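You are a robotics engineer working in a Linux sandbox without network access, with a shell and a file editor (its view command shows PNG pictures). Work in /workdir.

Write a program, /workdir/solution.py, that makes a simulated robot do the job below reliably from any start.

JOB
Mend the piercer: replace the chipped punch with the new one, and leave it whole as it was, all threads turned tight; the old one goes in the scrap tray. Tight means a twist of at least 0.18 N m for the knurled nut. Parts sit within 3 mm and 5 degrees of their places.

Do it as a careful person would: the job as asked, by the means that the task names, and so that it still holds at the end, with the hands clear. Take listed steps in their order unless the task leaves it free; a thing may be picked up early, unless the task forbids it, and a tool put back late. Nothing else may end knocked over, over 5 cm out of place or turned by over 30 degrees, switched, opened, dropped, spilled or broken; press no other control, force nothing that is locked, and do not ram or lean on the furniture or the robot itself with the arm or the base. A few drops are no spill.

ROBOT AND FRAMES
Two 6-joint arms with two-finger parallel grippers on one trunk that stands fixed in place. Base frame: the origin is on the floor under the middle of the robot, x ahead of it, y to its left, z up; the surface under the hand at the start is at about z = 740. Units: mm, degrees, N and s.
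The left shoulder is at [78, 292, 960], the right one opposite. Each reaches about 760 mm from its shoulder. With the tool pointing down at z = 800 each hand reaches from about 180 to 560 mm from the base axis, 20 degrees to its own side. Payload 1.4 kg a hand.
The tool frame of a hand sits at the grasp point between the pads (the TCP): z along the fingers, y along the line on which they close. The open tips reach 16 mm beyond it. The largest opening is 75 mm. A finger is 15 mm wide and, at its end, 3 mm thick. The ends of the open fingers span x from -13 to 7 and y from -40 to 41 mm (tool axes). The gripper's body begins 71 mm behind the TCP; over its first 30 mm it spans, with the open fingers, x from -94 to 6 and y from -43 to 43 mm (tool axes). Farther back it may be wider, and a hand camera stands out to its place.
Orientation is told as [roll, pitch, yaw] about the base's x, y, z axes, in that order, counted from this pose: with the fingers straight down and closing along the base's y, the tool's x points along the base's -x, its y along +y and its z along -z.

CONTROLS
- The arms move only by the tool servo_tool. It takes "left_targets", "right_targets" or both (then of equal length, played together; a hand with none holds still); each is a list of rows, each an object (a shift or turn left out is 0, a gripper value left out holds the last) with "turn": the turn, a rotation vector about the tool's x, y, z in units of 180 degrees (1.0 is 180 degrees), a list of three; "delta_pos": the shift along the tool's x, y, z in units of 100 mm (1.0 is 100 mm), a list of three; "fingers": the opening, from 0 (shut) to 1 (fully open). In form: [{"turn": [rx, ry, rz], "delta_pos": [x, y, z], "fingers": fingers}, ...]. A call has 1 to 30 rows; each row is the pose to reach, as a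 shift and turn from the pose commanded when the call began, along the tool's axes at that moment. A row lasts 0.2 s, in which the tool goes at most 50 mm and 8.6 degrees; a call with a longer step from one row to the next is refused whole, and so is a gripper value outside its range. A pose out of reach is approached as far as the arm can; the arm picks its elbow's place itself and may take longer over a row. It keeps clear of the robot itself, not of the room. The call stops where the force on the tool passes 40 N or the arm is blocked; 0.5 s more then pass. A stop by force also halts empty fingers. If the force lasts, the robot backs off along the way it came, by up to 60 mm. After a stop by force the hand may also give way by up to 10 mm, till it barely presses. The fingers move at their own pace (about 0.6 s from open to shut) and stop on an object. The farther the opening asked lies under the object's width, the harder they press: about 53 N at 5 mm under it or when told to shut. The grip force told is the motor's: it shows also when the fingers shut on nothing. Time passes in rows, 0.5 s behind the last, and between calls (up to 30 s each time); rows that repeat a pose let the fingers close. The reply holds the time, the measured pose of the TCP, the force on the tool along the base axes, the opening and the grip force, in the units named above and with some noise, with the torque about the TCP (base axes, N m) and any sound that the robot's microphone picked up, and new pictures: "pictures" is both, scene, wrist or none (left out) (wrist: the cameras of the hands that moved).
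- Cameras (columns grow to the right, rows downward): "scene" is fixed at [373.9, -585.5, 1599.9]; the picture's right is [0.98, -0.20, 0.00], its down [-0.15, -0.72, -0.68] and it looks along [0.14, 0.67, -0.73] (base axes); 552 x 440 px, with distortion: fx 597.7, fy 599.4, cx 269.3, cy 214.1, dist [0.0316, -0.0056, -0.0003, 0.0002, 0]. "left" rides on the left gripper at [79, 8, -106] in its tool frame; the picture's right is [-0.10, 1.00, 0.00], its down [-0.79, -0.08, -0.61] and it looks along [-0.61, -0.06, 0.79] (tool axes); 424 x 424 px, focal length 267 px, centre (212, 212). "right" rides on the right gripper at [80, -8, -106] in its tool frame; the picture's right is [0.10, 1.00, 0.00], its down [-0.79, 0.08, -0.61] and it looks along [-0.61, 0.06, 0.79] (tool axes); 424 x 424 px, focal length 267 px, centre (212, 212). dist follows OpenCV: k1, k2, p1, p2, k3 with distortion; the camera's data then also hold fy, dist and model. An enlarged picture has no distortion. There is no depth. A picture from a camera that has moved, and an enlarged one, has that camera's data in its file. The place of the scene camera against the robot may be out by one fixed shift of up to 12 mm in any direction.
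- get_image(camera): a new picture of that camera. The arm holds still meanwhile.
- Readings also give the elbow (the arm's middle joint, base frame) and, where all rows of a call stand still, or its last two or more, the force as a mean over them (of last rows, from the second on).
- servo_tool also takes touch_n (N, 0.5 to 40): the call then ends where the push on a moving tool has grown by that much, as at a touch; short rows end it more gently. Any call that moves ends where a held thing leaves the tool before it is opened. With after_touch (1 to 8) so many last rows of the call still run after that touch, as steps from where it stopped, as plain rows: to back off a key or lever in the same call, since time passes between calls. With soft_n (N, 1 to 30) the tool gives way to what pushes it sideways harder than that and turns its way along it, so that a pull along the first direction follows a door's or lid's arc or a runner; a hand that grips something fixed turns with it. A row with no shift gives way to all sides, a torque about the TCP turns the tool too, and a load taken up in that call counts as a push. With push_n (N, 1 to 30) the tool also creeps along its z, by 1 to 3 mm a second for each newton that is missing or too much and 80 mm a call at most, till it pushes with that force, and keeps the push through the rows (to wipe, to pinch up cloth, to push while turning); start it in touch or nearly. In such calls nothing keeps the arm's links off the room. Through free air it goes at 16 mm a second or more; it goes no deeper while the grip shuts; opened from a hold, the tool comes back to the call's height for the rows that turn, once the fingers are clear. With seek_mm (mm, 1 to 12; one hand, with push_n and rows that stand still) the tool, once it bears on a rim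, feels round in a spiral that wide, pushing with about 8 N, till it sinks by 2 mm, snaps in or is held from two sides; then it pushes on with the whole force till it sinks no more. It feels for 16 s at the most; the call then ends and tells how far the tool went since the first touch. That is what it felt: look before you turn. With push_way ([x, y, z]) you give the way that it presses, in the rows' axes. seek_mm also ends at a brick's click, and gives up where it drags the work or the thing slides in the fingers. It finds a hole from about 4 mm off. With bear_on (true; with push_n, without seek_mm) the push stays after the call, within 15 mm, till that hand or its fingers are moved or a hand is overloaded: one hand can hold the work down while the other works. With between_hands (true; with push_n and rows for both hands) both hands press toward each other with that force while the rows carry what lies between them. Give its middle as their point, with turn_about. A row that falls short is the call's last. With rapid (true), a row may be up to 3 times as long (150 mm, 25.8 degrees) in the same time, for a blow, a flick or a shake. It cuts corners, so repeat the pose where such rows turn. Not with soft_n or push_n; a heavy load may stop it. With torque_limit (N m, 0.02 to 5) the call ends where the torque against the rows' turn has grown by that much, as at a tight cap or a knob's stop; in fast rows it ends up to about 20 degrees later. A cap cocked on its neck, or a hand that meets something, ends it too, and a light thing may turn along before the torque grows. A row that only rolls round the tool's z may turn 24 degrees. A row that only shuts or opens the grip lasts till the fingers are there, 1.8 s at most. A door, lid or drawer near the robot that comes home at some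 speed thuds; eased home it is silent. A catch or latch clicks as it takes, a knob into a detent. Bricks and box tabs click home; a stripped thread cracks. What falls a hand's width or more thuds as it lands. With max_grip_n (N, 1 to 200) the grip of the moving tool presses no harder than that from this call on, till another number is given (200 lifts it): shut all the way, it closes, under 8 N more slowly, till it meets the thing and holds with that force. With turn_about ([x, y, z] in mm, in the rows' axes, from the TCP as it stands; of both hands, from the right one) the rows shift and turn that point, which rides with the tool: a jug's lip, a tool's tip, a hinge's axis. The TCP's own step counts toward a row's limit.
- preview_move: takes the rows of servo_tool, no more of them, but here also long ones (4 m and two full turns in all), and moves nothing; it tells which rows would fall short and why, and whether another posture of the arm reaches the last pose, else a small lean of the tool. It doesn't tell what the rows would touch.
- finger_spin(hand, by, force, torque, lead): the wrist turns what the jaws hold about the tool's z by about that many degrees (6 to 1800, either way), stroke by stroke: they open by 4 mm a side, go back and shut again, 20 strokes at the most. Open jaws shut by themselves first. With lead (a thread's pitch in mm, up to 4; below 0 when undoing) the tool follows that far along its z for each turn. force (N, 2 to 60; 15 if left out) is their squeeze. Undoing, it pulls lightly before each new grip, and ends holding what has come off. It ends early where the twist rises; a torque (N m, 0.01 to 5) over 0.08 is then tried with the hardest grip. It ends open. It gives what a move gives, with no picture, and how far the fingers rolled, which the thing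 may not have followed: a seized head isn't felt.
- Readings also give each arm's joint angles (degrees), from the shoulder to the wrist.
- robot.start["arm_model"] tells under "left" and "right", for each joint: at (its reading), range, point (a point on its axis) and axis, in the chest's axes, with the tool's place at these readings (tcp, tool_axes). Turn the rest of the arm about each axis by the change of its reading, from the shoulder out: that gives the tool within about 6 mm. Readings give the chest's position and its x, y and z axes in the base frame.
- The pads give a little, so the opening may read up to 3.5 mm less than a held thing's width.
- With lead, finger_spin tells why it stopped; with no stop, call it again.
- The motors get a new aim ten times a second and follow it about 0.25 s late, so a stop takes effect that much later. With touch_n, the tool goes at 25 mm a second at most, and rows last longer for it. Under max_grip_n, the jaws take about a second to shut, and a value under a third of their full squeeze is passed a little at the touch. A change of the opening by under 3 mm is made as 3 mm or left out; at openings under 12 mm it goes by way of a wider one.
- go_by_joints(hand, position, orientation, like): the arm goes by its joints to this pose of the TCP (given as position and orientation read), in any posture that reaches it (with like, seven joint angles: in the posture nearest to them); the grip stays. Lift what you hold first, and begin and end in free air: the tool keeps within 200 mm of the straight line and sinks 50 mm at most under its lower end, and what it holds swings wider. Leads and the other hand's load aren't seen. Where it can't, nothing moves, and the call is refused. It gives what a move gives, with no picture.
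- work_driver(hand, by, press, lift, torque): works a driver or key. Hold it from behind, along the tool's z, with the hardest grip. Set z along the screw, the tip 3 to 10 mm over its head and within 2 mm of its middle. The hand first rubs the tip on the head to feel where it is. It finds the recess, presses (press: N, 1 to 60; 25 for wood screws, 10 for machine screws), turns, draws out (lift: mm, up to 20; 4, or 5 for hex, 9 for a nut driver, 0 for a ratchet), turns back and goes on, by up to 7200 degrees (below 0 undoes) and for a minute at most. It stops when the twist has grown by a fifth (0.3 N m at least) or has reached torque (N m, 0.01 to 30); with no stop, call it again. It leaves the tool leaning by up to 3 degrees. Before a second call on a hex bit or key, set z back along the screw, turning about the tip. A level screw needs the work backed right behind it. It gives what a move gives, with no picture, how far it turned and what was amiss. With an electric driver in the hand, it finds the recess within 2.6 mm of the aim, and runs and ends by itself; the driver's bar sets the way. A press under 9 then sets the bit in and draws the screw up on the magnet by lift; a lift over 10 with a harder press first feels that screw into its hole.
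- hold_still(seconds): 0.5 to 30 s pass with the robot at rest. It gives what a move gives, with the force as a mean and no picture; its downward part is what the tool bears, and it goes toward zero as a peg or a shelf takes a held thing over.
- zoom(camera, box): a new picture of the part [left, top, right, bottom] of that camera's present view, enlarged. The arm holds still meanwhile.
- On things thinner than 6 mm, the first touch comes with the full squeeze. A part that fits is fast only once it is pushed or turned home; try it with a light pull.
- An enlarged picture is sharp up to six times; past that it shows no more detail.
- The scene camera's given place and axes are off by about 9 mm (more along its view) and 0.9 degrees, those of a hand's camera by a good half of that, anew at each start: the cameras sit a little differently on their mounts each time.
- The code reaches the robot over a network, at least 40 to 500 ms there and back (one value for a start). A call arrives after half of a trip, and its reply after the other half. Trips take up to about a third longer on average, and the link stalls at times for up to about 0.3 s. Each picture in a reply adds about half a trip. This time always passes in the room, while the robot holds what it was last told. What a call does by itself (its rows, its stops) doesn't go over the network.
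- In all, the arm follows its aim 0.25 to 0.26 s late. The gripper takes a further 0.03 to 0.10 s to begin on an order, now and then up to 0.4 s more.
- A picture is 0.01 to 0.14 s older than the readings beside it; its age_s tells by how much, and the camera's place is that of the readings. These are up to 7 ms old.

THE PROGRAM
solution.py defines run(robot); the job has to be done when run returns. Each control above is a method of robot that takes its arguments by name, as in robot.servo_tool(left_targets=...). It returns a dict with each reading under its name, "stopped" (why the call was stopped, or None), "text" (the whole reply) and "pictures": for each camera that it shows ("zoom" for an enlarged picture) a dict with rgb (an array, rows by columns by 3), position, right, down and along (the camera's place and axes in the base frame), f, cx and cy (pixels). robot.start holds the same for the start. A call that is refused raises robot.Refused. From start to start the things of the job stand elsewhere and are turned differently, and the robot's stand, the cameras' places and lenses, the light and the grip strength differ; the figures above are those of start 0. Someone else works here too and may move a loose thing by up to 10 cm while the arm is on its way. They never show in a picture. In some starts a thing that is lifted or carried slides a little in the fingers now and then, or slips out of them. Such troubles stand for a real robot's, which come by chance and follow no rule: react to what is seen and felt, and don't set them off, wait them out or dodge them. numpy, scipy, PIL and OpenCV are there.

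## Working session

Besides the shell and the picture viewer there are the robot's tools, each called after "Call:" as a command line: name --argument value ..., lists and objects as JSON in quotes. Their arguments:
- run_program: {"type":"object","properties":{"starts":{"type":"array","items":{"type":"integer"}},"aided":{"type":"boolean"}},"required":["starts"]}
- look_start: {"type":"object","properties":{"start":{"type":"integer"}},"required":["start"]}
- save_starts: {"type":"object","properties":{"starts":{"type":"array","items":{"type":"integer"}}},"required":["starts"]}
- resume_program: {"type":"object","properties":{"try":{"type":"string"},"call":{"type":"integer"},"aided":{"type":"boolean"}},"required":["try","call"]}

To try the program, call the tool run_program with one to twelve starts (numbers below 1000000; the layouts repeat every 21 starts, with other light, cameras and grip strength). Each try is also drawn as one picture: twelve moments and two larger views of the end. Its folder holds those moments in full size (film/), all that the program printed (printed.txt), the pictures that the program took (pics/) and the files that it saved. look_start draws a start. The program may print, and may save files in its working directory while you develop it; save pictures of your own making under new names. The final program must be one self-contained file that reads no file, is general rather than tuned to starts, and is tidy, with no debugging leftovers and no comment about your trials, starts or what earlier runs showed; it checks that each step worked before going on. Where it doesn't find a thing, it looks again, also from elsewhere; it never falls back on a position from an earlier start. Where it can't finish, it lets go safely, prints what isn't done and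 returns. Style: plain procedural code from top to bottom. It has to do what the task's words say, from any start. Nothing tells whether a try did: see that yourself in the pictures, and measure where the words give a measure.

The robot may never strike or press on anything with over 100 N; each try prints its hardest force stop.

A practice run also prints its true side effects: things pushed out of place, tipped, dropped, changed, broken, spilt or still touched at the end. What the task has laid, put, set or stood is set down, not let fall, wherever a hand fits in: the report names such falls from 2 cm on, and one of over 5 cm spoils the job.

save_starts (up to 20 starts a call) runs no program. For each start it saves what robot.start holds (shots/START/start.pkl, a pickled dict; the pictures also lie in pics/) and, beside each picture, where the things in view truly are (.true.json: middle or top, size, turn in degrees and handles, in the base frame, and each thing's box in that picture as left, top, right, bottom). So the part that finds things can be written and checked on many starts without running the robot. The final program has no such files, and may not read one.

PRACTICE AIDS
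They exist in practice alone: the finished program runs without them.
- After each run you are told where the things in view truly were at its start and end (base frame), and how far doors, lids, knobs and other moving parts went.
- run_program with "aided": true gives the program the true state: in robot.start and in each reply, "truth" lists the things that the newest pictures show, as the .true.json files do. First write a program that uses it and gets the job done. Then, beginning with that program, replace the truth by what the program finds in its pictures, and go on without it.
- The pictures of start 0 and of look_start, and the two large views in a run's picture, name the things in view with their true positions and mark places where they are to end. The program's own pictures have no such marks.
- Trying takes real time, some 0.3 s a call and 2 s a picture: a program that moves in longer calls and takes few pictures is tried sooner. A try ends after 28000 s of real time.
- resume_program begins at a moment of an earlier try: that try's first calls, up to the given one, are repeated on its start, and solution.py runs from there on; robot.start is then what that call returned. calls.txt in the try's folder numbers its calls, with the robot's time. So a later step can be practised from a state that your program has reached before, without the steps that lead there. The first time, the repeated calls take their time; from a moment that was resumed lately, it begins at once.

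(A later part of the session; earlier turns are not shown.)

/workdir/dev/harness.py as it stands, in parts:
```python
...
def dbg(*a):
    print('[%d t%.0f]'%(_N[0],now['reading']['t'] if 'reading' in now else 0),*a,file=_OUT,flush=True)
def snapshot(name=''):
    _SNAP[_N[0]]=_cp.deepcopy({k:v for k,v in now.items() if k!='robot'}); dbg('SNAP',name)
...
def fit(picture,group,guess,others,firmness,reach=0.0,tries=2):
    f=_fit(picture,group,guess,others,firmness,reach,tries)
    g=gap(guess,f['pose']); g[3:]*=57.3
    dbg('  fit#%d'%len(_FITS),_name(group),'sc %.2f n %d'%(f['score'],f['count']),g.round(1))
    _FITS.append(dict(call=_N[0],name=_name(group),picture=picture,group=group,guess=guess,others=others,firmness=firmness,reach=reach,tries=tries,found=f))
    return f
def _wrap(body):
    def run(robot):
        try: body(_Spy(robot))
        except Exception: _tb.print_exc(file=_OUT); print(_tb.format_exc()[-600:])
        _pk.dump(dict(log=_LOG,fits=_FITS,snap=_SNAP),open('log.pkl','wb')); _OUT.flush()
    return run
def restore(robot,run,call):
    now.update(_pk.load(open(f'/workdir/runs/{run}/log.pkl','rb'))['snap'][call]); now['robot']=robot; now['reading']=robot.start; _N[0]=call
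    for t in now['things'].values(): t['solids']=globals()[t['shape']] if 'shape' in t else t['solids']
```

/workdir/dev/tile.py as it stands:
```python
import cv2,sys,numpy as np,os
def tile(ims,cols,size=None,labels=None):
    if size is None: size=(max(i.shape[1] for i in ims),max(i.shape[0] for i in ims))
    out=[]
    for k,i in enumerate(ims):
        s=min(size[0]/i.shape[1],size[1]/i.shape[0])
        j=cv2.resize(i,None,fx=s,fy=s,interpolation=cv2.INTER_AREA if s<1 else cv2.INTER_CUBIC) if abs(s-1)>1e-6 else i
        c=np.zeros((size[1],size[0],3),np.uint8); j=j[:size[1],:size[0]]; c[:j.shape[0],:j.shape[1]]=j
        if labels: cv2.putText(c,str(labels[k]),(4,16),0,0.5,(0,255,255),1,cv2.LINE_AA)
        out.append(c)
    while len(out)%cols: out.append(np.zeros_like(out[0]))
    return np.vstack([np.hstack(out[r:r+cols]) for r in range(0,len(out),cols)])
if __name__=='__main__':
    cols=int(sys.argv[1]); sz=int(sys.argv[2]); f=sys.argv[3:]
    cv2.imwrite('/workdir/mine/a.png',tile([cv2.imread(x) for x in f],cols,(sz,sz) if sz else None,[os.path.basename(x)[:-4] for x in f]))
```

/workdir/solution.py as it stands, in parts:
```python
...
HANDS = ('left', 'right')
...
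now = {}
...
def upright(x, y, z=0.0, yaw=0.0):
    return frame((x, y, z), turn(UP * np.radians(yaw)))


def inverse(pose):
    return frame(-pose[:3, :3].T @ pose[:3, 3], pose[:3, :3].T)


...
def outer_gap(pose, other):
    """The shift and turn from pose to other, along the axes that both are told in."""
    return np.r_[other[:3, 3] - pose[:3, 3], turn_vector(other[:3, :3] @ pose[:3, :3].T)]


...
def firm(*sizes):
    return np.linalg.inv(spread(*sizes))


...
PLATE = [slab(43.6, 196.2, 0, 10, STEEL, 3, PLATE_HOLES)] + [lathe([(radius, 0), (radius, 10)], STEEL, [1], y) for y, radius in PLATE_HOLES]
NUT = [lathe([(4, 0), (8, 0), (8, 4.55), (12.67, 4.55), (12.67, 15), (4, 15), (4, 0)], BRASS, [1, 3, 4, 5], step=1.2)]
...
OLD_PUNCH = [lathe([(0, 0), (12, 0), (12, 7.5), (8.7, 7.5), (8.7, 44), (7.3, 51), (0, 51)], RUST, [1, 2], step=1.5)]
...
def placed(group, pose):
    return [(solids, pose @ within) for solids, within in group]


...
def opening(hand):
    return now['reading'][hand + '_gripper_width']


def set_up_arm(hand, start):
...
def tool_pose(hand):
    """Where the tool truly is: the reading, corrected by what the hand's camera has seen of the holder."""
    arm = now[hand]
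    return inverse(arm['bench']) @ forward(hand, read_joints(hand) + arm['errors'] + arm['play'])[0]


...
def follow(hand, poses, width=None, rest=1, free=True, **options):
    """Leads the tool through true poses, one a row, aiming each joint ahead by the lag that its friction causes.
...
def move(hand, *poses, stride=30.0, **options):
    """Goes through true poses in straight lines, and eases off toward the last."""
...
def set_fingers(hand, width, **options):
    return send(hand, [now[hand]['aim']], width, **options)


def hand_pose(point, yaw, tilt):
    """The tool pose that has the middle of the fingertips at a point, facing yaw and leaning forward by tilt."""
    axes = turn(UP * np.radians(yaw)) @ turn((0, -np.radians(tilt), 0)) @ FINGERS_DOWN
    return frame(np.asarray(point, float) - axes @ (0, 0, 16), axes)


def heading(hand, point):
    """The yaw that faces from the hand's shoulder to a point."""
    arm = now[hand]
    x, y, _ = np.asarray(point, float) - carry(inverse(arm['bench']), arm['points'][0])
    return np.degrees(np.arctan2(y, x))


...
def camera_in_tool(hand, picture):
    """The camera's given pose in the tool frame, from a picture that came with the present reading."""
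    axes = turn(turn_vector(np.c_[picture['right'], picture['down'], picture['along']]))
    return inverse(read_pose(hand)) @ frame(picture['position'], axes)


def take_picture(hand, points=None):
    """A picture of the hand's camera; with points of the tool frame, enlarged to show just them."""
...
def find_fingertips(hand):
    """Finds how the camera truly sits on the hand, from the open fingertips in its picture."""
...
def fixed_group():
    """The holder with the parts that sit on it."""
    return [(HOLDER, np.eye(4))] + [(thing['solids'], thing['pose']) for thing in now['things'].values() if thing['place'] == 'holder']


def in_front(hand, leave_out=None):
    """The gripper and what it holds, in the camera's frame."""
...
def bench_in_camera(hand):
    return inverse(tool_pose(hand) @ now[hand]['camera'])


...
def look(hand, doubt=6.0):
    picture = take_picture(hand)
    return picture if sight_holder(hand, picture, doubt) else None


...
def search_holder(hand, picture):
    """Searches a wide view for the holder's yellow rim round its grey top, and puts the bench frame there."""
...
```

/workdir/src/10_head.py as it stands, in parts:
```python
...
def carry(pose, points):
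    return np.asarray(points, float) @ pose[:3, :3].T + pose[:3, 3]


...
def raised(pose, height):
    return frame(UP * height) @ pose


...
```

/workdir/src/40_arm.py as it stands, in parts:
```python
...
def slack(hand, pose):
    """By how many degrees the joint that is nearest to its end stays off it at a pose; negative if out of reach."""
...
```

View /workdir/start0/pics/000_scene.png

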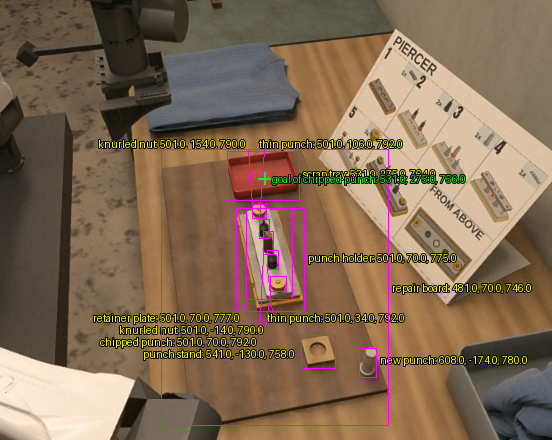

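```bash
cd /workdir && ls runs runs/011_start0 runs/011_start0/pics | head -80 && head -c 5000 runs/011_start0/log.txt && tail -n 20 runs/011_start0/log.txt && cat shots/0/pics/000_scene.true.json 2>/dev/null | head -c 3000; ls shots/0 shots/0/pics
```

```text
runs:
002_start1
004_start0
005_start0
006_start1
006_start3
007_start3
008_start3
008_start4
009_start3
009_start4
010_start0
011_start0

runs/011_start0:
calls.txt
film
film.png
log.pkl
log.txt
pics
printed.txt
solution.py

runs/011_start0/pics:
000_left.json
000_left.png
000_right.json
000_right.png
000_scene.json
000_scene.png
007_zoom.json
007_zoom.png
009_right.json
009_right.png
014_zoom.json
014_zoom.png
017_left.json
017_left.png
021_left.json
021_left.png
025_left.json
025_left.png
029_left.json
029_left.png
033_left.json
033_left.png
044_left.json
044_left.png
055_left.json
055_left.png
066_left.json
066_left.png
076_left.json
076_left.png
086_left.json
086_left.png
096_left.json
096_left.png
106_left.json
106_left.png
115_left.json
115_left.png
125_left.json
125_left.png
134_left.json
134_left.png
144_left.json
144_left.png
[5 t10]   fit#0 other sc 0.88 n 134 [-3.1 -6.8 11.5 -0.   0.   0. ]
[5 t10]   fit#1 other sc 0.88 n 134 [ 3.  -7.4  3.6 -0.   0.   0. ]
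[5 t10]   fit#2 other sc 0.88 n 134 [ 9.1 -7.9 -4.3 -0.   0.   0. ]
[5 t10] tips True
[7 t13] TEXT ['taken']
[7 t13]   fit#3 HOLDER sc 0.84 n 713 [ 3.2  1.2 -1.2 -0.2 -2.  -0.5]
[7 t13] holder True [503.37  65.14 751.04] [-0.09 -0.4   0.    1.82 -1.14  0.11]
[11 t24]   fit#4 other sc 0.83 n 134 [-10.9  -1.1  10.1   0.    0.   -0. ]
[11 t24]   fit#5 other sc 0.83 n 134 [-4.8 -0.5  2.2  0.   0.  -0. ]
[11 t24]   fit#6 other sc 0.83 n 134 [ 1.3  0.1 -5.7  0.   0.  -0. ]
[11 t24] tips True
[13 t26] TEXT ['taken']
[13 t26]   fit#7 HOLDER sc 0.85 n 1005 [ 2.3  0.9 -4.  -2.   1.3 -1.7]
[13 t26] holder True [498.39  73.61 751.7 ] [ 0.15 -0.31 -0.11  0.39  2.22 -0.11]
[13 t26] slack 29.595003828824893
[14 t33] err [-4.9  1.  -3.6  0.3  1.   0.1]
[16 t34] TEXT ['taken']
[16 t34]   fit#8 HOLDER sc 0.80 n 1028 [1.7 4.  1.4 0.3 0.1 0.4]
[16 t34] err [-6.1 -2.4 -5.4 -0.   1.  -0.2] [500.32  75.16 751.74] [ 0.19 -0.39  0.27 -0.03  2.27  0.77] [ 0.12  0.07  0.07 -0.06 -0.08 -0.01]
[16 t34] slack 27.130895338012323
[17 t40] err [-0.9  1.  -1.1  0.   0.3 -0. ]
[19 t41] TEXT ['taken']
[19 t41]   fit#9 HOLDER sc 0.81 n 534 [-1.3  0.6 -0.4  0.2  0.5 -0. ]
[19 t41] err [-0.1  0.7 -1.  -0.1 -0.1  0. ] [501.9   75.36 751.43] [ 0.19 -0.29  0.25 -0.25  2.31  1.19] [ 0.08  0.03  0.04 -0.1  -0.09  0.04]
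[19 t41] slack 27.154486830928334
[20 t47] err [ 0.7  0.2 -0.7  0.   0.   0.3]
[22 t49] TEXT ['taken']
[22 t49]   fit#10 HOLDER sc 0.71 n 755 [ 0.2 -1.3  0.7 -0.2  0.7 -0.1]
[22 t49] err [-0.2  1.2 -1.1  0.2 -0.2  0.3] [503.14  75.18 752.01] [ 0.18 -0.2   0.02 -0.29  2.34  0.7 ] [ 0.05 -0.05  0.19 -0.07  0.05  0.02]
[22 t49] SNAP above
[23 t53] err [-0.2  1.3  2.1  0.   0.1  0. ]
[25 t55] TEXT ['taken']
[25 t55]   fit#11 HOLDER sc 0.68 n 565 [-0.  -0.4 -0.4 -0.2  0.3 -0.1]
[25 t55] err [-0.5  1.5  2.6  0.1 -0.   0.1]
[25 t55]   fit#12 NUT sc 0.70 n 132 [-0.   0.1  0.2  0.1  0.1  0. ]
[25 t55] NUT [-0.02 84.06 30.17]
[26 t57] err [-0.3  1.2 -0.9  0.   0.2  0. ]
[27 t59] grip 24.5 36.7 [-0.1 -0.6 -0.5 -0.1  0.  -0.2]
[28 t63] turned [-2.4 -1.1 -0.6  0.2  0.3 -0.4] 24.5 [-4.3, 1.0, 0.2] [-0.04, -0.07, -0.07]
[30 t69] SNAP 
[31 t71] err [ 0.3  0.8 -1.3  0.1  0.3  0.2]
[33 t72] TEXT ['taken']
[33 t72]   fit#13 HOLDER sc 0.65 n 560 [ 0.4 -0.  -0.   0.   0.2  0. ]
[33 t72] err [-0.   0.8 -1.3  0.1  0.2  0.2]
[33 t72]   fit#14 NUT sc 0.65 n 140 [-0.   0.1  0.3  0.3 -0.1 -0. ]
[33 t72] NUT [-0.05 84.19 30.47]
[34 t75] err [ 0.4  0.9 -0.3 -0.1  0.  -0.1]
[35 t77] grip 25.0 36.1 [ 0.2  0.5  1.1 -0.3 -0.  -0.3]
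[36 t81] turned [-2.5 -1.1  0.7  0.3  0.4 -0.7] 25.0 [-2.2, 0.7, 0.1] [0.12, 0.12, 0.0]
[38 t87] SNAP 
[39 t88] err [-0.   1.8 -0.2  0.1  0.3  0.2]
[41 t90] TEXT ['taken']
[41 t90]   fit#15 HOLDER sc 0.64 n 566 [-0.5  0.2  0.2  0.   0.2 -0.1]
[41 t90] err [ 0.4  1.7 -0.5  0.   0.2  0.3]
[41 t90]   fit#16 NUT sc 0.65 n 140 [-0.   0.1  0.5 -0.1 -0.1 -0. ]
[41 t90] NUT [-0.1  84.3  30.97]
[42 t93] err [ 0.4 -0.7  0.3 -0.2 -0.1 -0.5]
[43 t94] grip 24.8 36.3 [-0.5 -0.4  0.3 -0.2 -0.  -0.4]
[44 t99] turned [-2.9 -1.8 -0.   0.   0.4 -0.5] 24.5 [-2.9, 1.4, 1.9] [-0.12, -0.09, 0.01]
[46 t104] SNAP 
[47 t106] err [-0.2  1.2 -1.1 -0.   0.1  0.1]
[49 t108] TEXT ['taken']
[49 t108]   fit#17 HOLDER sc 0.65 n 567 [ 0.   0.2 -0.1 -0.   0.1  0. ]
[49 t108] err [-0.2  1.1 -0.9 -0.   0.1  0. ]
[49 t108]   fit#18 NUT sc 0.63 n 139 [-0.   0.1  0.5 -0.2 -0.1  0. ]
[49 t108] NUT [-0.13 84.44 31.49]
[50 t110] err [-0.2  1.4 -1.3 -0.   0.1 -0.1]
[51 t112] grip 24.8 36.3 [-0.6  1.6 -1.2  0.1  0.2 -0.1]
[52 t116] turned [-3.7 -2.2 -0.8  0.   0.6 -0.6] 24.8 [-1.4, 0.5, 1.1] [0.08, 0.13, 0.0]
[54 t122] SNAP 
[55 t124] err [-0.6  1.2 -1.4  0.1  0.3  0.3]
[57 t125] TEXT ['taken']
[57 t125]   fit#19 HOLDER sc 0.66 n 566 [-0.1  0.   0.1  0.1  0.1 -0.1]
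[57 t125] err [-0.4  1.3 -1.6  0.   0.3  0.4]
[57 t125]   fit#20 NUT sc 0.67 n 141 [-0.   0.   0.3  0.3  0.1 -0. ]
[57 t125] NUT [-0.14 84.46 31.81]
[58 t128] err [-0.8 -2.6 -0.6 -0.2  0.2 -0.1]
[59 t129] grip 25.0 37.2 [ 0.  -3.4  4.1 -0.3 -0.2 -0.3]
[60 t134] turned [-1.4 -0.5  3.6  0.3 -0.1 -0.6] 25.0 [-2.6, 0.1, 1.4] [0.09, 0.02, -0.01]
[62 t140] SNAP 
[63 t142] err [-0.5  0.1 -1.1  0.2 -0.1  0.1]
[65 t143] TEXT ['taken']
[65 t143]   fit#21 HOLDER sc 0.63 n 566 [-1.1 -2.3  0.  -0.1  0.  -0.3]
[65 t143] err [ 0.1  2.2 -1.   0.2 -0.1  0.4]
[65 t143]   fit#22 NUT sc 0.62 n 140 [-0.   0.1  0.4  0.  -0.  -0. ]
[65 t143] NUT [-0.18 84.54 32.22]
[66 t145] err [-1.5 -1.  -1.6  0.1  0.1  0. ]
[67 t147] grip 24.5 36.5 [ 0.2 -1.2 -1.7  0.4 -0.2 -0.3]
[68 t152] turned [-1.4  1.  -1.4  0.6  0.1 -0.2] 24.5 [-3.2, 3.4, 0.6] [-0.21, -0.19, -0.01]
[70 t158] SNAP 
[71 t160] err [-1.5  1.2 -1.1  0.1  0.3  0.1]
[73 t161] TEXT ['taken']
[73 t161]   fit#23 HOLDER sc 0.65 n 593 [ 1.   2.1  0.2 -0.   0.2  0.3]
[73 t161] err [-2.2 -0.9 -1.4  0.1  0.3 -0.1]
[73 t161]   fit#24 NUT sc 0.60 n 139 [-0.   0.1  0.4  0.[103 t230] err [ 0.4  1.5 -1.   0.   0.3 -0.1]
[105 t232] TEXT ['taken']
[105 t232]   fit#31 HOLDER sc 0.64 n 572 [ 0.1  0.1  0.  -0.3  0.1  0. ]
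[105 t232] err [ 0.2  1.2 -0.7  0.2  0.3 -0.1]
[105 t232]   fit#32 NUT sc 0.60 n 139 [ 0.   0.1  0.4 -0.1 -0.1  0. ]
[105 t232] NUT [-0.2  84.92 34.32]
[106 t234] err [ 1.9  0.8  1.9 -0.2 -0.3  0.2]
[107 t236] grip 25.0 37.0 [ 0.3  1.   2.6 -0.5  0.2  0.2]
[108 t240] turned [-2.6 -1.6  2.2 -0.1  0.3 -0.6] 25.0 [-2.6, 1.1, 0.8] [-0.01, -0.03, -0.03]
[110 t245] SNAP 
[111 t247] err [-0.7  1.8 -1.1  0.1  0.1  0.1]
[113 t249] TEXT ['taken']
[113 t249]   fit#33 HOLDER sc 0.65 n 573 [-0.  -0.   0.   0.1  0.1 -0. ]
[113 t249] err [-0.8  1.8 -1.2 -0.   0.2  0.1]
[113 t249]   fit#34 NUT sc 0.59 n 141 [-0.1  0.2  0.5 -0.2  0.   0. ]
[113 t249] NUT [-0.28 85.13 34.84]
[114 t251] err [-2.1 -0.6 -1.4  0.1  0.5 -0.3]
[115 t253] grip 24.5 36.1 [-1.  -1.2 -0.9  0.1  0.3 -0.3]
[116 t258] turned [-3.1 -1.8 -0.6 -0.1  0.8 -0.4] 24.5 [-2.4, 2.1, 0.3] [0.03, 0.03, -0.06]
[118 t263] SNAP 
{"time_s": 0.0, "things": [{"name": "thin punch", "centre": [501.0, 106.0, 792.0], "size": [24.0, 24.0, 56.0], "yaw": -90.0, "tilt": 0, "foot_top_z": [764.0, 820.0], "box": [259, 219, 269, 238]}, {"name": "thin punch", "centre": [501.0, 34.0, 792.0], "size": [24.0, 24.0, 56.0], "yaw": -90.0, "tilt": 0, "foot_top_z": [764.0, 820.0], "box": [267, 250, 278, 269]}, {"name": "new punch", "centre": [608.0, -174.0, 780.0], "size": [24.0, 24.0, 56.0], "yaw": -130.0, "tilt": 0, "foot_top_z": [752.0, 808.0], "box": [359, 348, 376, 377]}, {"name": "retainer plate", "centre": [501.0, 70.0, 777.0], "size": [196.0, 44.0, 10.0], "yaw": -90.0, "tilt": 0, "foot_top_z": [772.0, 782.0], "box": [246, 208, 292, 299]}, {"name": "knurled nut", "centre": [501.0, 154.0, 790.0], "size": [26.0, 26.0, 15.0], "yaw": -90.0, "tilt": 0, "foot_top_z": [782.0, 797.0], "box": [252, 204, 266, 218]}, {"name": "knurled nut", "centre": [501.0, -14.0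, 790.0], "size": [26.0, 26.0, 15.0], "yaw": -90.0, "tilt": 0, "foot_top_z": [782.0, 797.0], "box": [270, 276, 286, 291]}, {"name": "chipped punch", "centre": [501.0, 70.0, 792.0], "size": [24.0, 24.0, 56.0], "yaw": -90.0, "tilt": 0, "foot_top_z": [764.0, 820.0], "box": [263, 231, 273, 254]}, {"name": "scrap tray", "top": [531.0, 275.0, 756.0], "size": [90.0, 120.0], "yaw": 90.0}, {"name": "repair board", "centre": [481.0, 70.0, 746.0], "size": [560.0, 300.0, 12.0], "yaw": -90.0, "tilt": 0, "foot_top_z": [740.0, 752.0], "box": [161, 149, 388, 425]}, {"name": "punch holder", "centre": [501.0, 70.0, 775.0], "size": [210.0, 80.0, 46.0], "yaw": -90.0, "tilt": 0, "foot_top_z": [752.0, 798.0], "box": [236, 208, 304, 311]}, {"name": "scrap tray", "centre": [531.0, 275.0, 764.0], "size": [100.0, 130.0, 25.0], "yaw": -90.0, "tilt": 0, "foot_top_z": [752.0, 777.0], "box": [227, 151, 299, 200]}, {"name": "punch stand", "centre": [541.0, -130.0, 758.0], "size": [44.0, 44.0, 12.0], "yaw": -90.0, "tilt": 0, "foot_top_z": [752.0, 764.0], "box": [301, 335, 335, 368]}]}shots/0:
pics
start.pkl

shots/0/pics:
000_left.json
000_left.png
000_left.true.json
000_right.json
000_right.png
000_right.true.json
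000_scene.json
000_scene.png
000_scene.true.json
```

```bash
cd /workdir && cat > dev/base.py <<'EOF'
def begin(robot):
    now.update(robot=robot, reading=robot.start)
    now['things']={'plate':dict(solids=PLATE,place='holder',pose=upright(0,0,20)),'old':dict(solids=OLD_PUNCH,place='holder',pose=upright(0,0,12)),
      'nutL':dict(solids=NUT,place='holder',pose=upright(0,84,30)),'nutR':dict(solids=NUT,place='holder',pose=upright(0,-84,30))}
    for hand in HANDS:
        set_up_arm(hand,robot.start); arm=now[hand]
        arm['lens']=robot.start['pictures'][hand]; arm['camera']=camera_in_tool(hand,arm['lens'])
        arm['bench']=upright(500,0,752); arm['doubt']=np.diag(np.r_[np.radians([1.5,3,3,4,2,2]),40,40,6,np.radians(10)]**2)
    for hand,s in (('right',-1),('left',1)):
        move(hand,hand_pose((-190,s*330,215),-s*10,0))
    for hand,s in (('right',-1),('left',1)):
        move(hand,hand_pose((-110,s*90,200),-s*15,4))
        dbg('tips',find_fingertips(hand))
        dbg('holder',search_holder(hand,take_picture(hand)),now[hand]['bench'][:3,3],np.degrees(now[hand]['errors']))
        if s<0: move(hand,hand_pose((-190,s*330,215),-s*10,0))
def err(hand,goal):
    e=outer_gap(goal,tool_pose(hand)); e[3:]*=57.3; return e.round(1)
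EOF
cat > dev/mk.sh <<'EOF'
#!/bin/bash
# mk.sh [experiment]: builds solution.py
cd /workdir; if [ -z "$1" ]; then cat src/*.py > solution.py; else cat src/*.py dev/harness.py dev/base.py dev/$1.py > solution.py; fi; python3 -m py_compile solution.py
EOF
cat > dev/e7.py <<'EOF'
def body(robot):
    restore(robot,'011_start0',118)
    hand='left'; nut=now['things']['nutL']; hd=heading(hand,(0,84,0)); tilt=15
    A=75
    z=nut['pose'][2,3]+4.5; last=0
    for k in range(30):
        g=hand_pose((0,84,z),hd-A,tilt)
        move(hand,g,stride=10); pic=look(hand); dbg('err',err(hand,g))
        B=bench_in_camera(hand)
        f=fit(pic,[(NUT,np.eye(4))],B@upright(0,84,nut['pose'][2,3]),in_front(hand)+placed([x for x in fixed_group() if x[1] is not nut['pose']],B),firm(.2,.2,5,.5,.5,.01))
        nut['pose']=inverse(B)@f['pose']; dbg('NUT',nut['pose'][:3,3])
        if nut['pose'][2,3]<last+0.1: break
        last=nut['pose'][2,3]
        z=nut['pose'][2,3]+5.5; g=hand_pose((0,84,z),hd-A,tilt)
        set_fingers(hand,0,max_grip_n=40); r=now['reading']; dbg('grip',opening(hand),r['left_finger_force'],err(hand,g))
        follow(hand,[hand_pose((0,84,z),y,tilt) for y in np.linspace(hd-A,hd+A,20)[1:]],free=False); r=now['reading']
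        dbg('turned',err(hand,hand_pose((0,84,z),hd+A,tilt)),opening(hand),r['left_force'],r['left_wrist_torque'])
        set_fingers(hand,40)
        follow(hand,[hand_pose((0,84,z),y,tilt) for y in np.linspace(hd+A,hd-A+5,19)[1:]])
        snapshot()
run=_wrap(body)
EOF
dev/mk.sh e7
```

```text
(no output)
```

Call:
resume_program --try "011_start0" --call 118

```text
start 0: the program ran to its end; ended at 427 s after 66 calls; force stops 0; side effects: none; picture: runs/012_start0/film.png
truly, at the start (base frame, mm): thin punch middle [501.0, 106.0, 792.0], turned -90.0 degrees; thin punch middle [501.0, 34.0, 792.0], turned -90.0 degrees; new punch middle [608.0, -174.0, 780.0], turned -130.0 degrees; retainer plate middle [501.0, 70.0, 777.0], turned -90.0 degrees; knurled nut middle [501.0, 154.0, 790.0], turned -90.0 degrees; knurled nut middle [501.0, -14.0, 790.0], turned -90.0 degrees; chipped punch middle [501.0, 70.0, 792.0], turned -90.0 degrees; scrap tray top [531.0, 275.0, 756.0], turned 90.0 degrees; repair board middle [481.0, 70.0, 746.0], turned -90.0 degrees; punch holder middle [501.0, 70.0, 775.0], turned -90.0 degrees; scrap tray middle [531.0, 275.0, 764.0], turned -90.0 degrees; punch stand middle [541.0, -130.0, 758.0], turned -90.0 degrees
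truly, at the end (base frame, mm): thin punch middle [501.0, 106.0, 792.0], turned -90.0 degrees; thin punch middle [501.0, 34.0, 792.0], turned -90.0 degrees; new punch middle [608.0, -174.0, 780.0], turned -130.0 degrees; retainer plate middle [501.0, 70.0, 777.0], turned -90.0 degrees; knurled nut middle [501.0, 154.0, 797.0], turned 44.0 degrees; knurled nut middle [501.0, -14.0, 790.0], turned -90.0 degrees; chipped punch middle [501.0, 70.0, 792.0], turned -90.0 degrees; scrap tray top [531.0, 275.0, 756.0], turned 90.0 degrees; punch holder middle [501.0, 70.0, 775.0], turned -90.0 degrees; repair board middle [481.0, 70.0, 746.0], turned -90.0 degrees; scrap tray middle [531.0, 275.0, 764.0], turned -90.0 degrees; punch stand middle [541.0, -130.0, 758.0], turned -90.0 degrees; repair leaflet middle [813.0, 148.0, 873.0], turned -74.0 degrees; folded work shirt middle [490.0, 596.0, 769.0], turned -89.0 degrees; folded work shirt middle [507.0, 601.0, 749.0], turned -91.0 degrees
```

```bash
cd /workdir && grep -v "TEXT \['taken\|SNAP" runs/012_start0/log.txt; tail -n 12 runs/012_start0/calls.txt; ls runs/012_start0/pics; python3 dev/tile.py 3 424 $(ls runs/012_start0/pics/*left.png | tail -n 6)
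```

```text
[121 t267]   fit#0 HOLDER sc 0.63 n 739 [-0.9 -0.5  0.3 -0.   0.7 -0.3]
[121 t267] err [-0.1  2.4 -0.9  0.1  0.2  0.4]
[121 t267]   fit#1 NUT sc 0.55 n 140 [-0.   0.  -0.4 -0.1 -0.1  0. ]
[121 t267] NUT [-0.02 84.02 34.45]
[122 t270] grip 25.0 35.6 [ 0.1  1.9 -1.4 -0.   0.2  0.2]
[123 t275] turned [-3.1 -1.5 -0.8 -0.   0.5 -0.3] 25.0 [-0.5, 1.2, 0.6] [0.0, 0.0, -0.01]
[128 t284]   fit#2 HOLDER sc 0.63 n 746 [-0.   0.3 -0.1 -0.   0.3  0. ]
[128 t284] err [-0.4  0.7 -0.2 -0.1  0.1  0.2]
[128 t284]   fit#3 NUT sc 0.46 n 138 [ 0.1  0.   0.4 -0.1 -0.   0. ]
[128 t284] NUT [ 0.08 84.04 34.88]
[129 t287] grip 25.0 36.2 [-0.1  0.2 -0.5 -0.1  0.2 -0.1]
[130 t292] turned [-3.2 -2.1  0.2 -0.   0.4 -0.5] 25.0 [-2.4, 1.4, 0.9] [0.06, 0.12, -0.04]
[135 t302]   fit#4 HOLDER sc 0.62 n 745 [-0.4 -0.1  0.   0.1  0.3 -0. ]
[135 t302] err [ 0.1  0.8 -0.5 -0.1  0.2  0.4]
[135 t302]   fit#5 NUT sc 0.48 n 140 [ 0.1  0.   0.5 -0.1  0.   0. ]
[135 t302] NUT [ 0.1  84.02 35.42]
[136 t305] grip 25.0 36.8 [ 0.5  0.  -0.8 -0.3  0.3  0.1]
[137 t310] turned [-2.8 -1.4 -0.5  0.2  0.6 -0.2] 24.8 [-3.6, 1.9, -0.5] [-0.17, -0.19, 0.0]
[142 t320]   fit#6 HOLDER sc 0.62 n 743 [-0.1  0.2  0.1  0.1  0.3  0. ]
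[142 t320] err [-1.5  0.9 -1.9 -0.2  0.4  0.1]
[142 t320]   fit#7 NUT sc 0.53 n 141 [ 0.1 -0.   0.6 -0.  -0.1  0. ]
[142 t320] NUT [ 0.09 84.   36.05]
[143 t322] grip 24.8 36.4 [-0.7  0.3 -2.5 -0.2  0.2 -0.2]
[144 t327] turned [-3.5 -2.  -1.8 -0.3  0.4 -0.3] 24.8 [-1.9, 1.3, -0.1] [-0.09, 0.01, 0.03]
[149 t337]   fit#8 HOLDER sc 0.64 n 749 [-0.5 -0.7  0.1 -0.   0.1 -0.1]
[149 t337] err [-0.6  1.1 -1.5 -0.2  0.1  0.5]
[149 t337]   fit#9 NUT sc 0.55 n 141 [ 0.1  0.   0.5 -0.  -0.1 -0. ]
[149 t337] NUT [ 0.07 84.02 36.54]
[150 t340] grip 24.5 36.3 [ 0.3  1.6 -1.3 -0.1  0.2  0.2]
[151 t345] turned [-3.4 -1.7 -1.  -0.1  0.7 -0.4] 24.5 [-2.7, 1.7, 0.6] [-0.19, -0.06, -0.05]
[156 t355]   fit#10 HOLDER sc 0.63 n 753 [ 0.7  1.  -0.2  0.1  0.3  0.1]
[156 t355] err [-0.4 -0.9 -0.3 -0.2  0.2  0.1]
[156 t355]   fit#11 NUT sc 0.59 n 137 [ 0.1  0.   0.5  0.  -0.  -0. ]
[156 t355] NUT [ 0.1  84.   37.03]
[157 t358] grip 24.5 36.1 [-0.3 -1.7 -0.1 -0.2  0.2 -0.3]
[158 t363] turned [-2.9 -1.3  0.2  0.1  0.5 -0.6] 24.5 [-2.5, 1.6, -0.3] [-0.02, -0.03, 0.01]
[163 t373]   fit#12 HOLDER sc 0.63 n 750 [-0.5 -0.  -0.   0.   0.2 -0.1]
[163 t373] err [ 0.7  0.9  0.  -0.1  0.3  0.2]
[163 t373]   fit#13 NUT sc 0.53 n 139 [ 0.2  0.   0.5 -0.1  0.1 -0. ]
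[163 t373] NUT [ 0.17 84.02 37.54]
[164 t376] grip 24.5 36.6 [-0.2  1.5 -1.  -0.   0.6 -0. ]
[165 t381] turned [-3.  -1.7 -0.5 -0.1  0.4 -0.4] 24.5 [-2.3, -0.3, -0.3] [-0.01, -0.04, -0.03]
[170 t391]   fit#14 HOLDER sc 0.65 n 747 [-0.1 -0.5 -0.3 -0.1  0.3  0. ]
[170 t391] err [ 1.   1.   0.6  0.  -0.4  0.1]
[170 t391]   fit#15 NUT sc 0.55 n 137 [ 0.2  0.   0.2 -0.   0.1  0. ]
[170 t391] NUT [ 0.19 84.01 37.76]
[171 t394] grip 24.5 36.1 [ 0.5  0.9  0.5 -0.1  0.  -0.1]
[172 t399] turned [-2.8 -1.   0.5 -0.1  0.3 -0.2] 24.5 [-3.1, 0.5, 1.2] [-0.03, 0.0, 0.0]
[177 t409]   fit#16 HOLDER sc 0.65 n 748 [ 0.2 -0.3  0.3 -0.1  0.1 -0. ]
[177 t409] err [ 1.8  0.1  0.3 -0.1 -0.1  0.5]
[177 t409]   fit#17 NUT sc 0.55 n 137 [ 0.2 -0.   0.2  0.   0.2  0. ]
[177 t409] NUT [ 0.17 84.   37.93]
[178 t412] grip 24.5 36.7 [ 0.3  0.3 -0.  -0.2  0.4 -0. ]
[179 t416] turned [-2.8 -1.1 -0.6  0.3  0.6 -0.2] 24.5 [-4.8, 2.2, 0.5] [-0.02, -0.01, -0.04]
[184 t426]   fit#18 HOLDER sc 0.65 n 750 [-0.2  0.2  0.1 -0.1  0.2 -0. ]
[184 t426] err [ 0.9  0.8 -0.2 -0.2 -0.1  0.2]
[184 t426]   fit#19 NUT sc 0.56 n 139 [ 0.2 -0.   0.  -0.   0.1  0. ]
[184 t426] NUT [ 0.2  84.   37.97]
173 400.6 s servo_tool
174 405.5 s servo_tool
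175 407.4 s servo_tool
176 408.8 s hold_still
177 409.2 s get_image
178 411.5 s servo_tool
179 416.5 s servo_tool
180 417.8 s servo_tool
181 422.9 s servo_tool
182 425.0 s servo_tool
183 426.5 s hold_still
184 426.9 s get_image
154_left.json
154_left.png
162_left.json
162_left.png
170_left.json
170_left.png
178_left.json
178_left.png
186_left.json
186_left.png
194_left.json
194_left.png
202_left.json
202_left.png
209_left.json
209_left.png
217_left.json
217_left.png
225_left.json
225_left.png
```

View /workdir/mine/a.png

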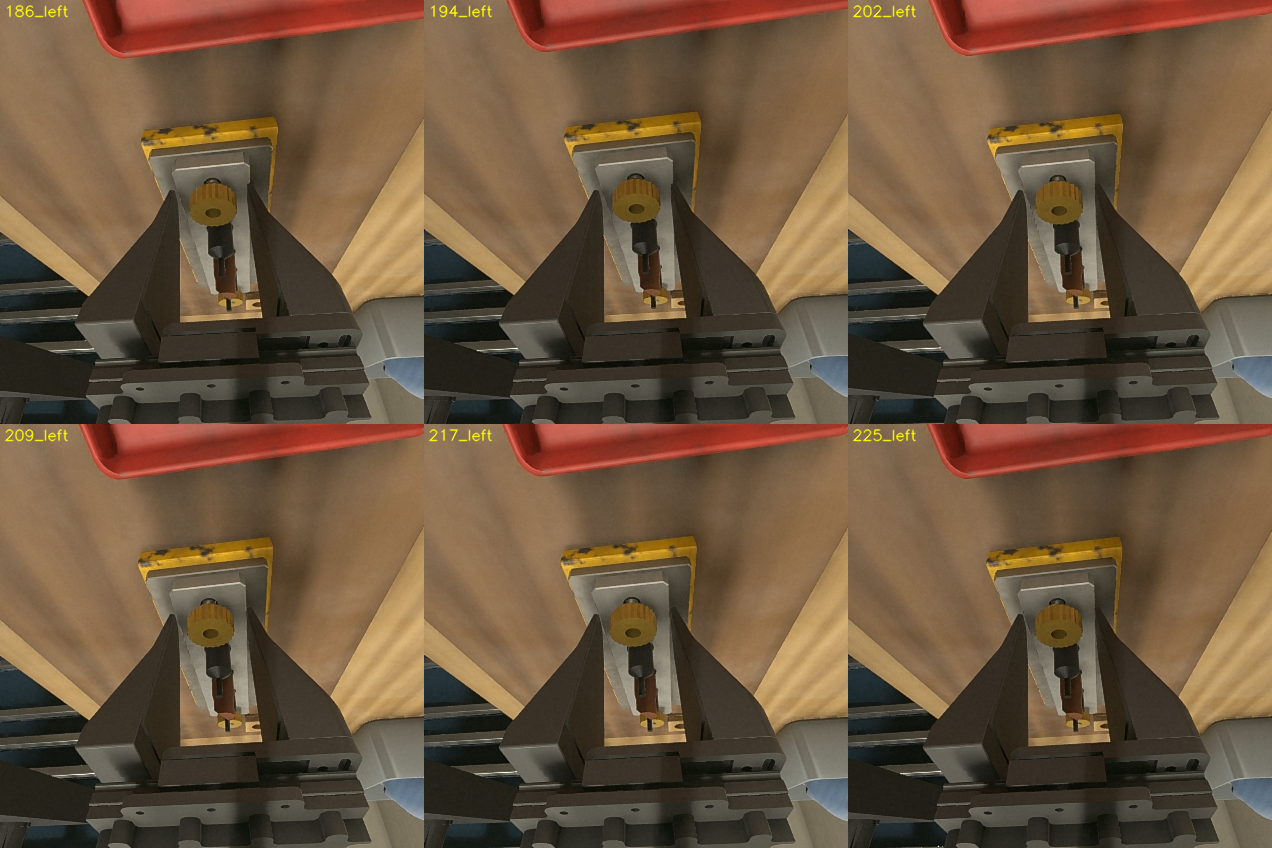

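```bash
cd /workdir && grep SNAP runs/012_start0/log.txt | tail -n 2; cat > dev/e8.py <<'EOF'
def near(hand,point,r):
    p=carry(inverse(tool_pose(hand)),point); return p+r*np.r_[np.eye(3),-np.eye(3)]
def body(robot):
    restore(robot,'012_start0',181)
    hand='left'; nut=now['things']['nutL']; hd=heading(hand,(0,84,0)); tilt=15
    z=nut['pose'][2,3]+5.5
    g=hand_pose((0,84,z),hd-20,tilt)
    move(hand,g,stride=10); look(hand); dbg('err',err(hand,g))
    take_picture(hand,near(hand,(0,84,42),25))
    set_fingers(hand,0,max_grip_n=40); r=now['reading']; dbg('grip',opening(hand),r['left_finger_force'],err(hand,g))
    take_picture(hand,near(hand,(0,84,42),25))
    snapshot('gripped')
    for dz in (3,6,9,12,16,25):
        follow(hand,[raised(g,dz)],free=False); r=now['reading']; dbg('lift',dz,err(hand,g),opening(hand),r['left_force'])
        take_picture(hand,near(hand,(0,84,42),30))
    look(hand)
    snapshot('lifted')
    take_picture(hand,[(x,y,z) for x in (-25,25) for y in (-25,25) for z in (0,25)])
    hand='right'
    g=hand_pose((-10,0,110),70,35); dbg(slack(hand,g))
run=_wrap(body)
EOF
dev/mk.sh e8
```

```text
[174 t406] SNAP 
[181 t423] SNAP 
```

Call:
resume_program --try "012_start0" --call 181

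```text
start 0: the program ran to its end; ended at 461 s after 30 calls; force stops 0; side effects: pp nut0 is still touched; picture: runs/013_start0/film.png
truly, at the start (base frame, mm): thin punch middle [501.0, 106.0, 792.0], turned -90.0 degrees; thin punch middle [501.0, 34.0, 792.0], turned -90.0 degrees; new punch middle [608.0, -174.0, 780.0], turned -130.0 degrees; retainer plate middle [501.0, 70.0, 777.0], turned -90.0 degrees; knurled nut middle [501.0, 154.0, 790.0], turned -90.0 degrees; knurled nut middle [501.0, -14.0, 790.0], turned -90.0 degrees; chipped punch middle [501.0, 70.0, 792.0], turned -90.0 degrees; scrap tray top [531.0, 275.0, 756.0], turned 90.0 degrees; repair board middle [481.0, 70.0, 746.0], turned -90.0 degrees; punch holder middle [501.0, 70.0, 775.0], turned -90.0 degrees; scrap tray middle [531.0, 275.0, 764.0], turned -90.0 degrees; punch stand middle [541.0, -130.0, 758.0], turned -90.0 degrees
truly, at the end (base frame, mm): thin punch middle [501.0, 106.0, 792.0], turned -90.0 degrees; thin punch middle [501.0, 34.0, 792.0], turned -90.0 degrees; new punch middle [608.0, -174.0, 780.0], turned -130.0 degrees; retainer plate middle [501.0, 70.0, 777.0], turned -90.0 degrees; knurled nut middle [499.0, 154.0, 818.0], turned 41.0 degrees; knurled nut middle [501.0, -14.0, 790.0], turned -90.0 degrees; chipped punch middle [501.0, 70.0, 792.0], turned -90.0 degrees; scrap tray top [531.0, 275.0, 756.0], turned 90.0 degrees; punch holder middle [501.0, 70.0, 775.0], turned -90.0 degrees; repair board middle [481.0, 70.0, 746.0], turned -90.0 degrees; scrap tray middle [531.0, 275.0, 764.0], turned -90.0 degrees; punch stand middle [541.0, -130.0, 758.0], turned -90.0 degrees; repair leaflet middle [813.0, 148.0, 873.0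], turned -74.0 degrees; folded work shirt middle [490.0, 596.0, 769.0], turned -89.0 degrees
```

```bash
cd /workdir && grep -v "TEXT \['taken" runs/013_start0/log.txt; python3 dev/tile.py 3 424 $(ls runs/013_start0/pics/*zoom.png | tail -n 9)
```

```text
[184 t428]   fit#0 HOLDER sc 0.75 n 847 [ 0.6 -0.5  0.5  0.3 -1.   0. ]
[184 t428] err [ 1.  -1.8  2.8 -0.3 -0.1 -0.2]
[187 t433] grip 24.2 35.6 [ 1.5 -1.7  2.9 -0.1 -0.5  0.1]
[189 t434] SNAP gripped
[190 t436] lift 3 [ 2.1  0.6  3.   0.1 -0.5  0.3] 24.2 [2.8, -0.7, 0.3]
[193 t440] lift 6 [ 2.2  0.2  7.3 -0.2 -0.2 -0. ] 24.2 [1.0, -0.1, -1.3]
[196 t443] lift 9 [ 1.2 -1.7  8.1 -0.2 -0.2 -0.4] 24.2 [0.7, -0.1, -0.3]
[199 t447] lift 12 [ 1.3 -1.4  8.7 -0.1 -0.3 -0.2] 24.2 [1.9, -0.9, -0.2]
[202 t450] lift 16 [ 1.3 -1.8 14.8 -0.  -0.2 -0.1] 24.2 [-0.3, -1.0, -1.5]
[205 t454] lift 25 [-0.4  1.  23.  -0.1 -0.   0.4] 24.2 [0.1, 0.3, -1.9]
[209 t457]   fit#1 HOLDER sc 0.72 n 1020 [ 1.2  2.6  0.4  0.  -0.8  0.3]
[209 t457] SNAP lifted
[211 t460] 22.587775578366916
```

View /workdir/mine/a.png

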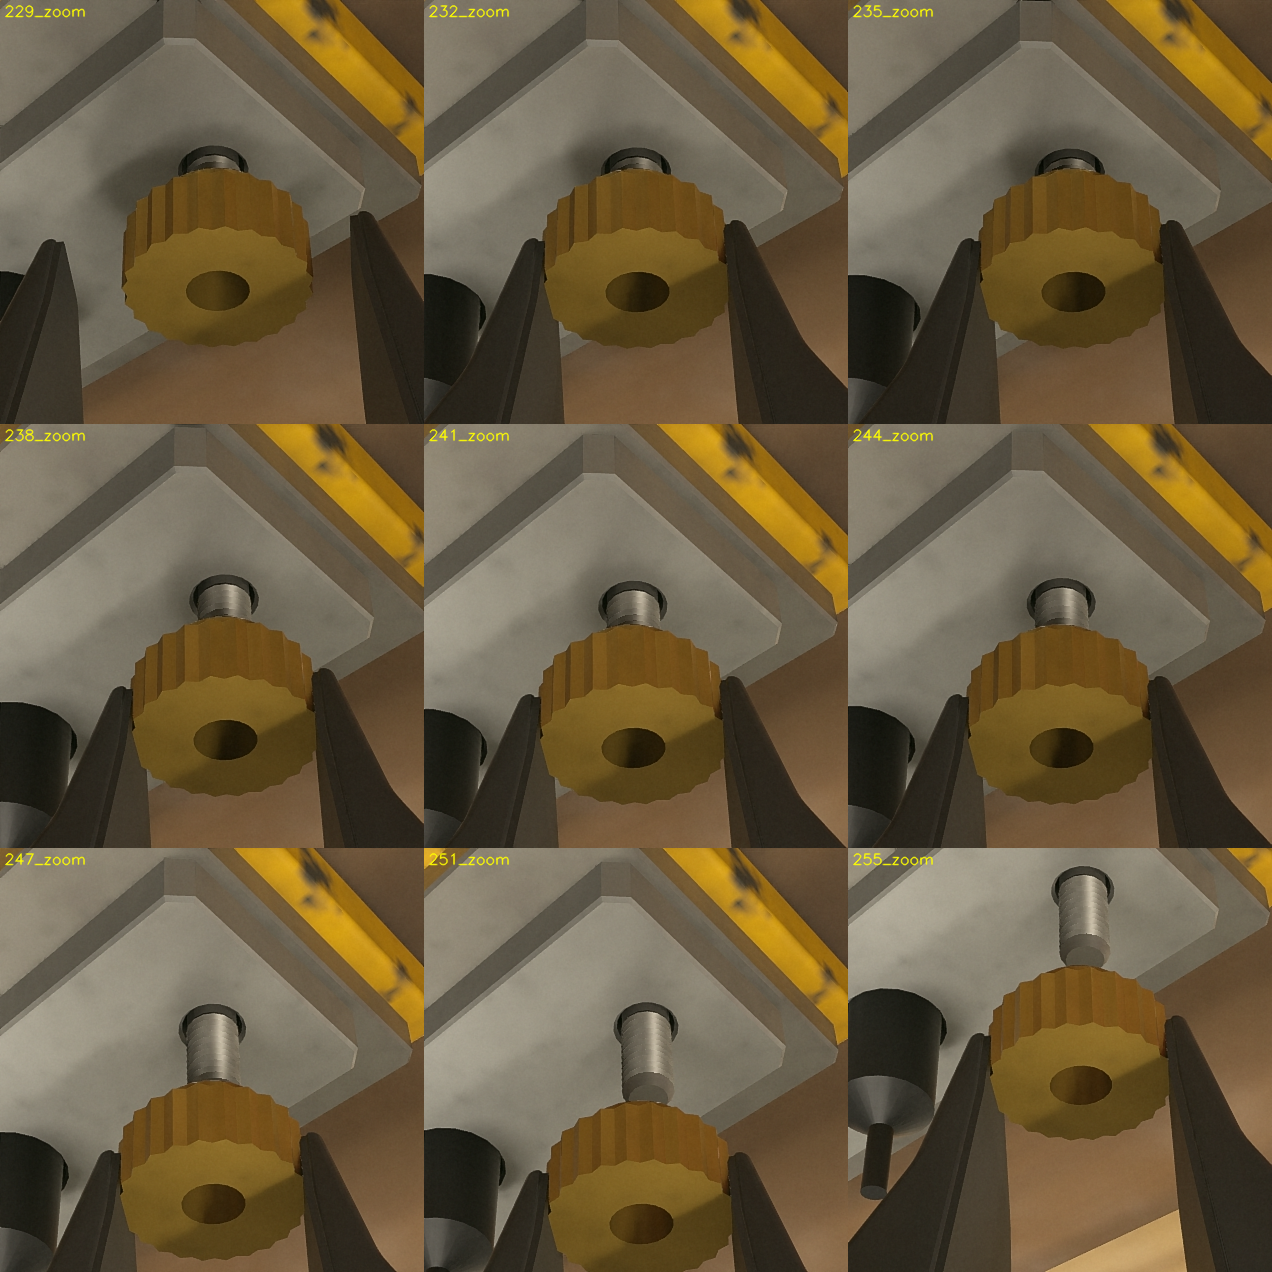

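```bash
cd /workdir
cat dev/ba.py; cat runs/013_start0/pics/255_zoom.json; ls runs/013_start0/pics | tail -n 30; nproc
```

```text
def bundle(items,model,G,free,iters=5,firmness=None,prior=2.0,widths=(2.5,1.5,1.0,0.8)):
    """items: list of [picture,T,others]; refines G[free]"""
    G=dict(G); G0=dict(G)
    if firmness is None: firmness=firm(30,30,30,6,6,6)
    for it in range(iters):
        M=model(G); Ms=[model({**G,k:G[k]+0.002}) for k in free]
        A=np.eye(len(free))/prior**2; b=np.array([G0[k]-G[k] for k in free])/prior**2; scs=[]
        for item in items:
            pic,T,oth=item[:3]; o={}
            T,sc,_=settle(pic,M,T,oth,T,firmness,widths,o); item[1]=T; scs.append(sc)
            if not o: continue
            eye=inverse(T)[:3,3]; P=outline(M,eye)
            P0=P[:,:3]
            if o['index'].max()>=len(P0): continue
            px=project(pic,carry(T,P0[o['index']]))
            r=((o['target']-px)*o['normal']).sum(1); w=o['w']*(np.abs(r)<2.5)
            Jp=slopes(pic,T,P0[o['index']],o['normal'])
            Jg=[]
            for Mk in Ms:
                Pk=outline(Mk,eye)[:,:3]
                Jg.append(((project(pic,carry(T,Pk[o['index']]))-px)*o['normal']).sum(1)/0.002 if len(Pk)==len(P0) else 0*r)
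            Jg=np.array(Jg).T; s=np.sqrt(w)[:,None]; Jp=Jp*s;Jg=Jg*s;r=r*s[:,0]
            Q=np.eye(len(r))-Jp@np.linalg.solve(Jp.T@Jp+firmness,Jp.T)
            A+=Jg.T@Q@Jg; b+=Jg.T@Q@r
        d=np.linalg.solve(A,b)
        for k,x in zip(free,d): G[k]+=np.clip(x,-1,1)
        print(it,'%.3f'%np.mean(scs),{k:round(float(G[k]),2) for k in free})
    return G
{"position": [423.3, 230.5, 914.0], "right": [0.685, 0.7283, -0.0147], "down": [0.4424, -0.4, 0.8027], "along": [0.5788, -0.5564, -0.5962], "f": 1038.8, "cx": 235.3, "cy": 276.2, "age_s": 0.05}226_left.json
226_left.png
229_zoom.json
229_zoom.png
232_zoom.json
232_zoom.png
235_zoom.json
235_zoom.png
238_zoom.json
238_zoom.png
241_zoom.json
241_zoom.png
244_zoom.json
244_zoom.png
247_zoom.json
247_zoom.png
251_zoom.json
251_zoom.png
253_left.json
253_left.png
255_zoom.json
255_zoom.png
2
```

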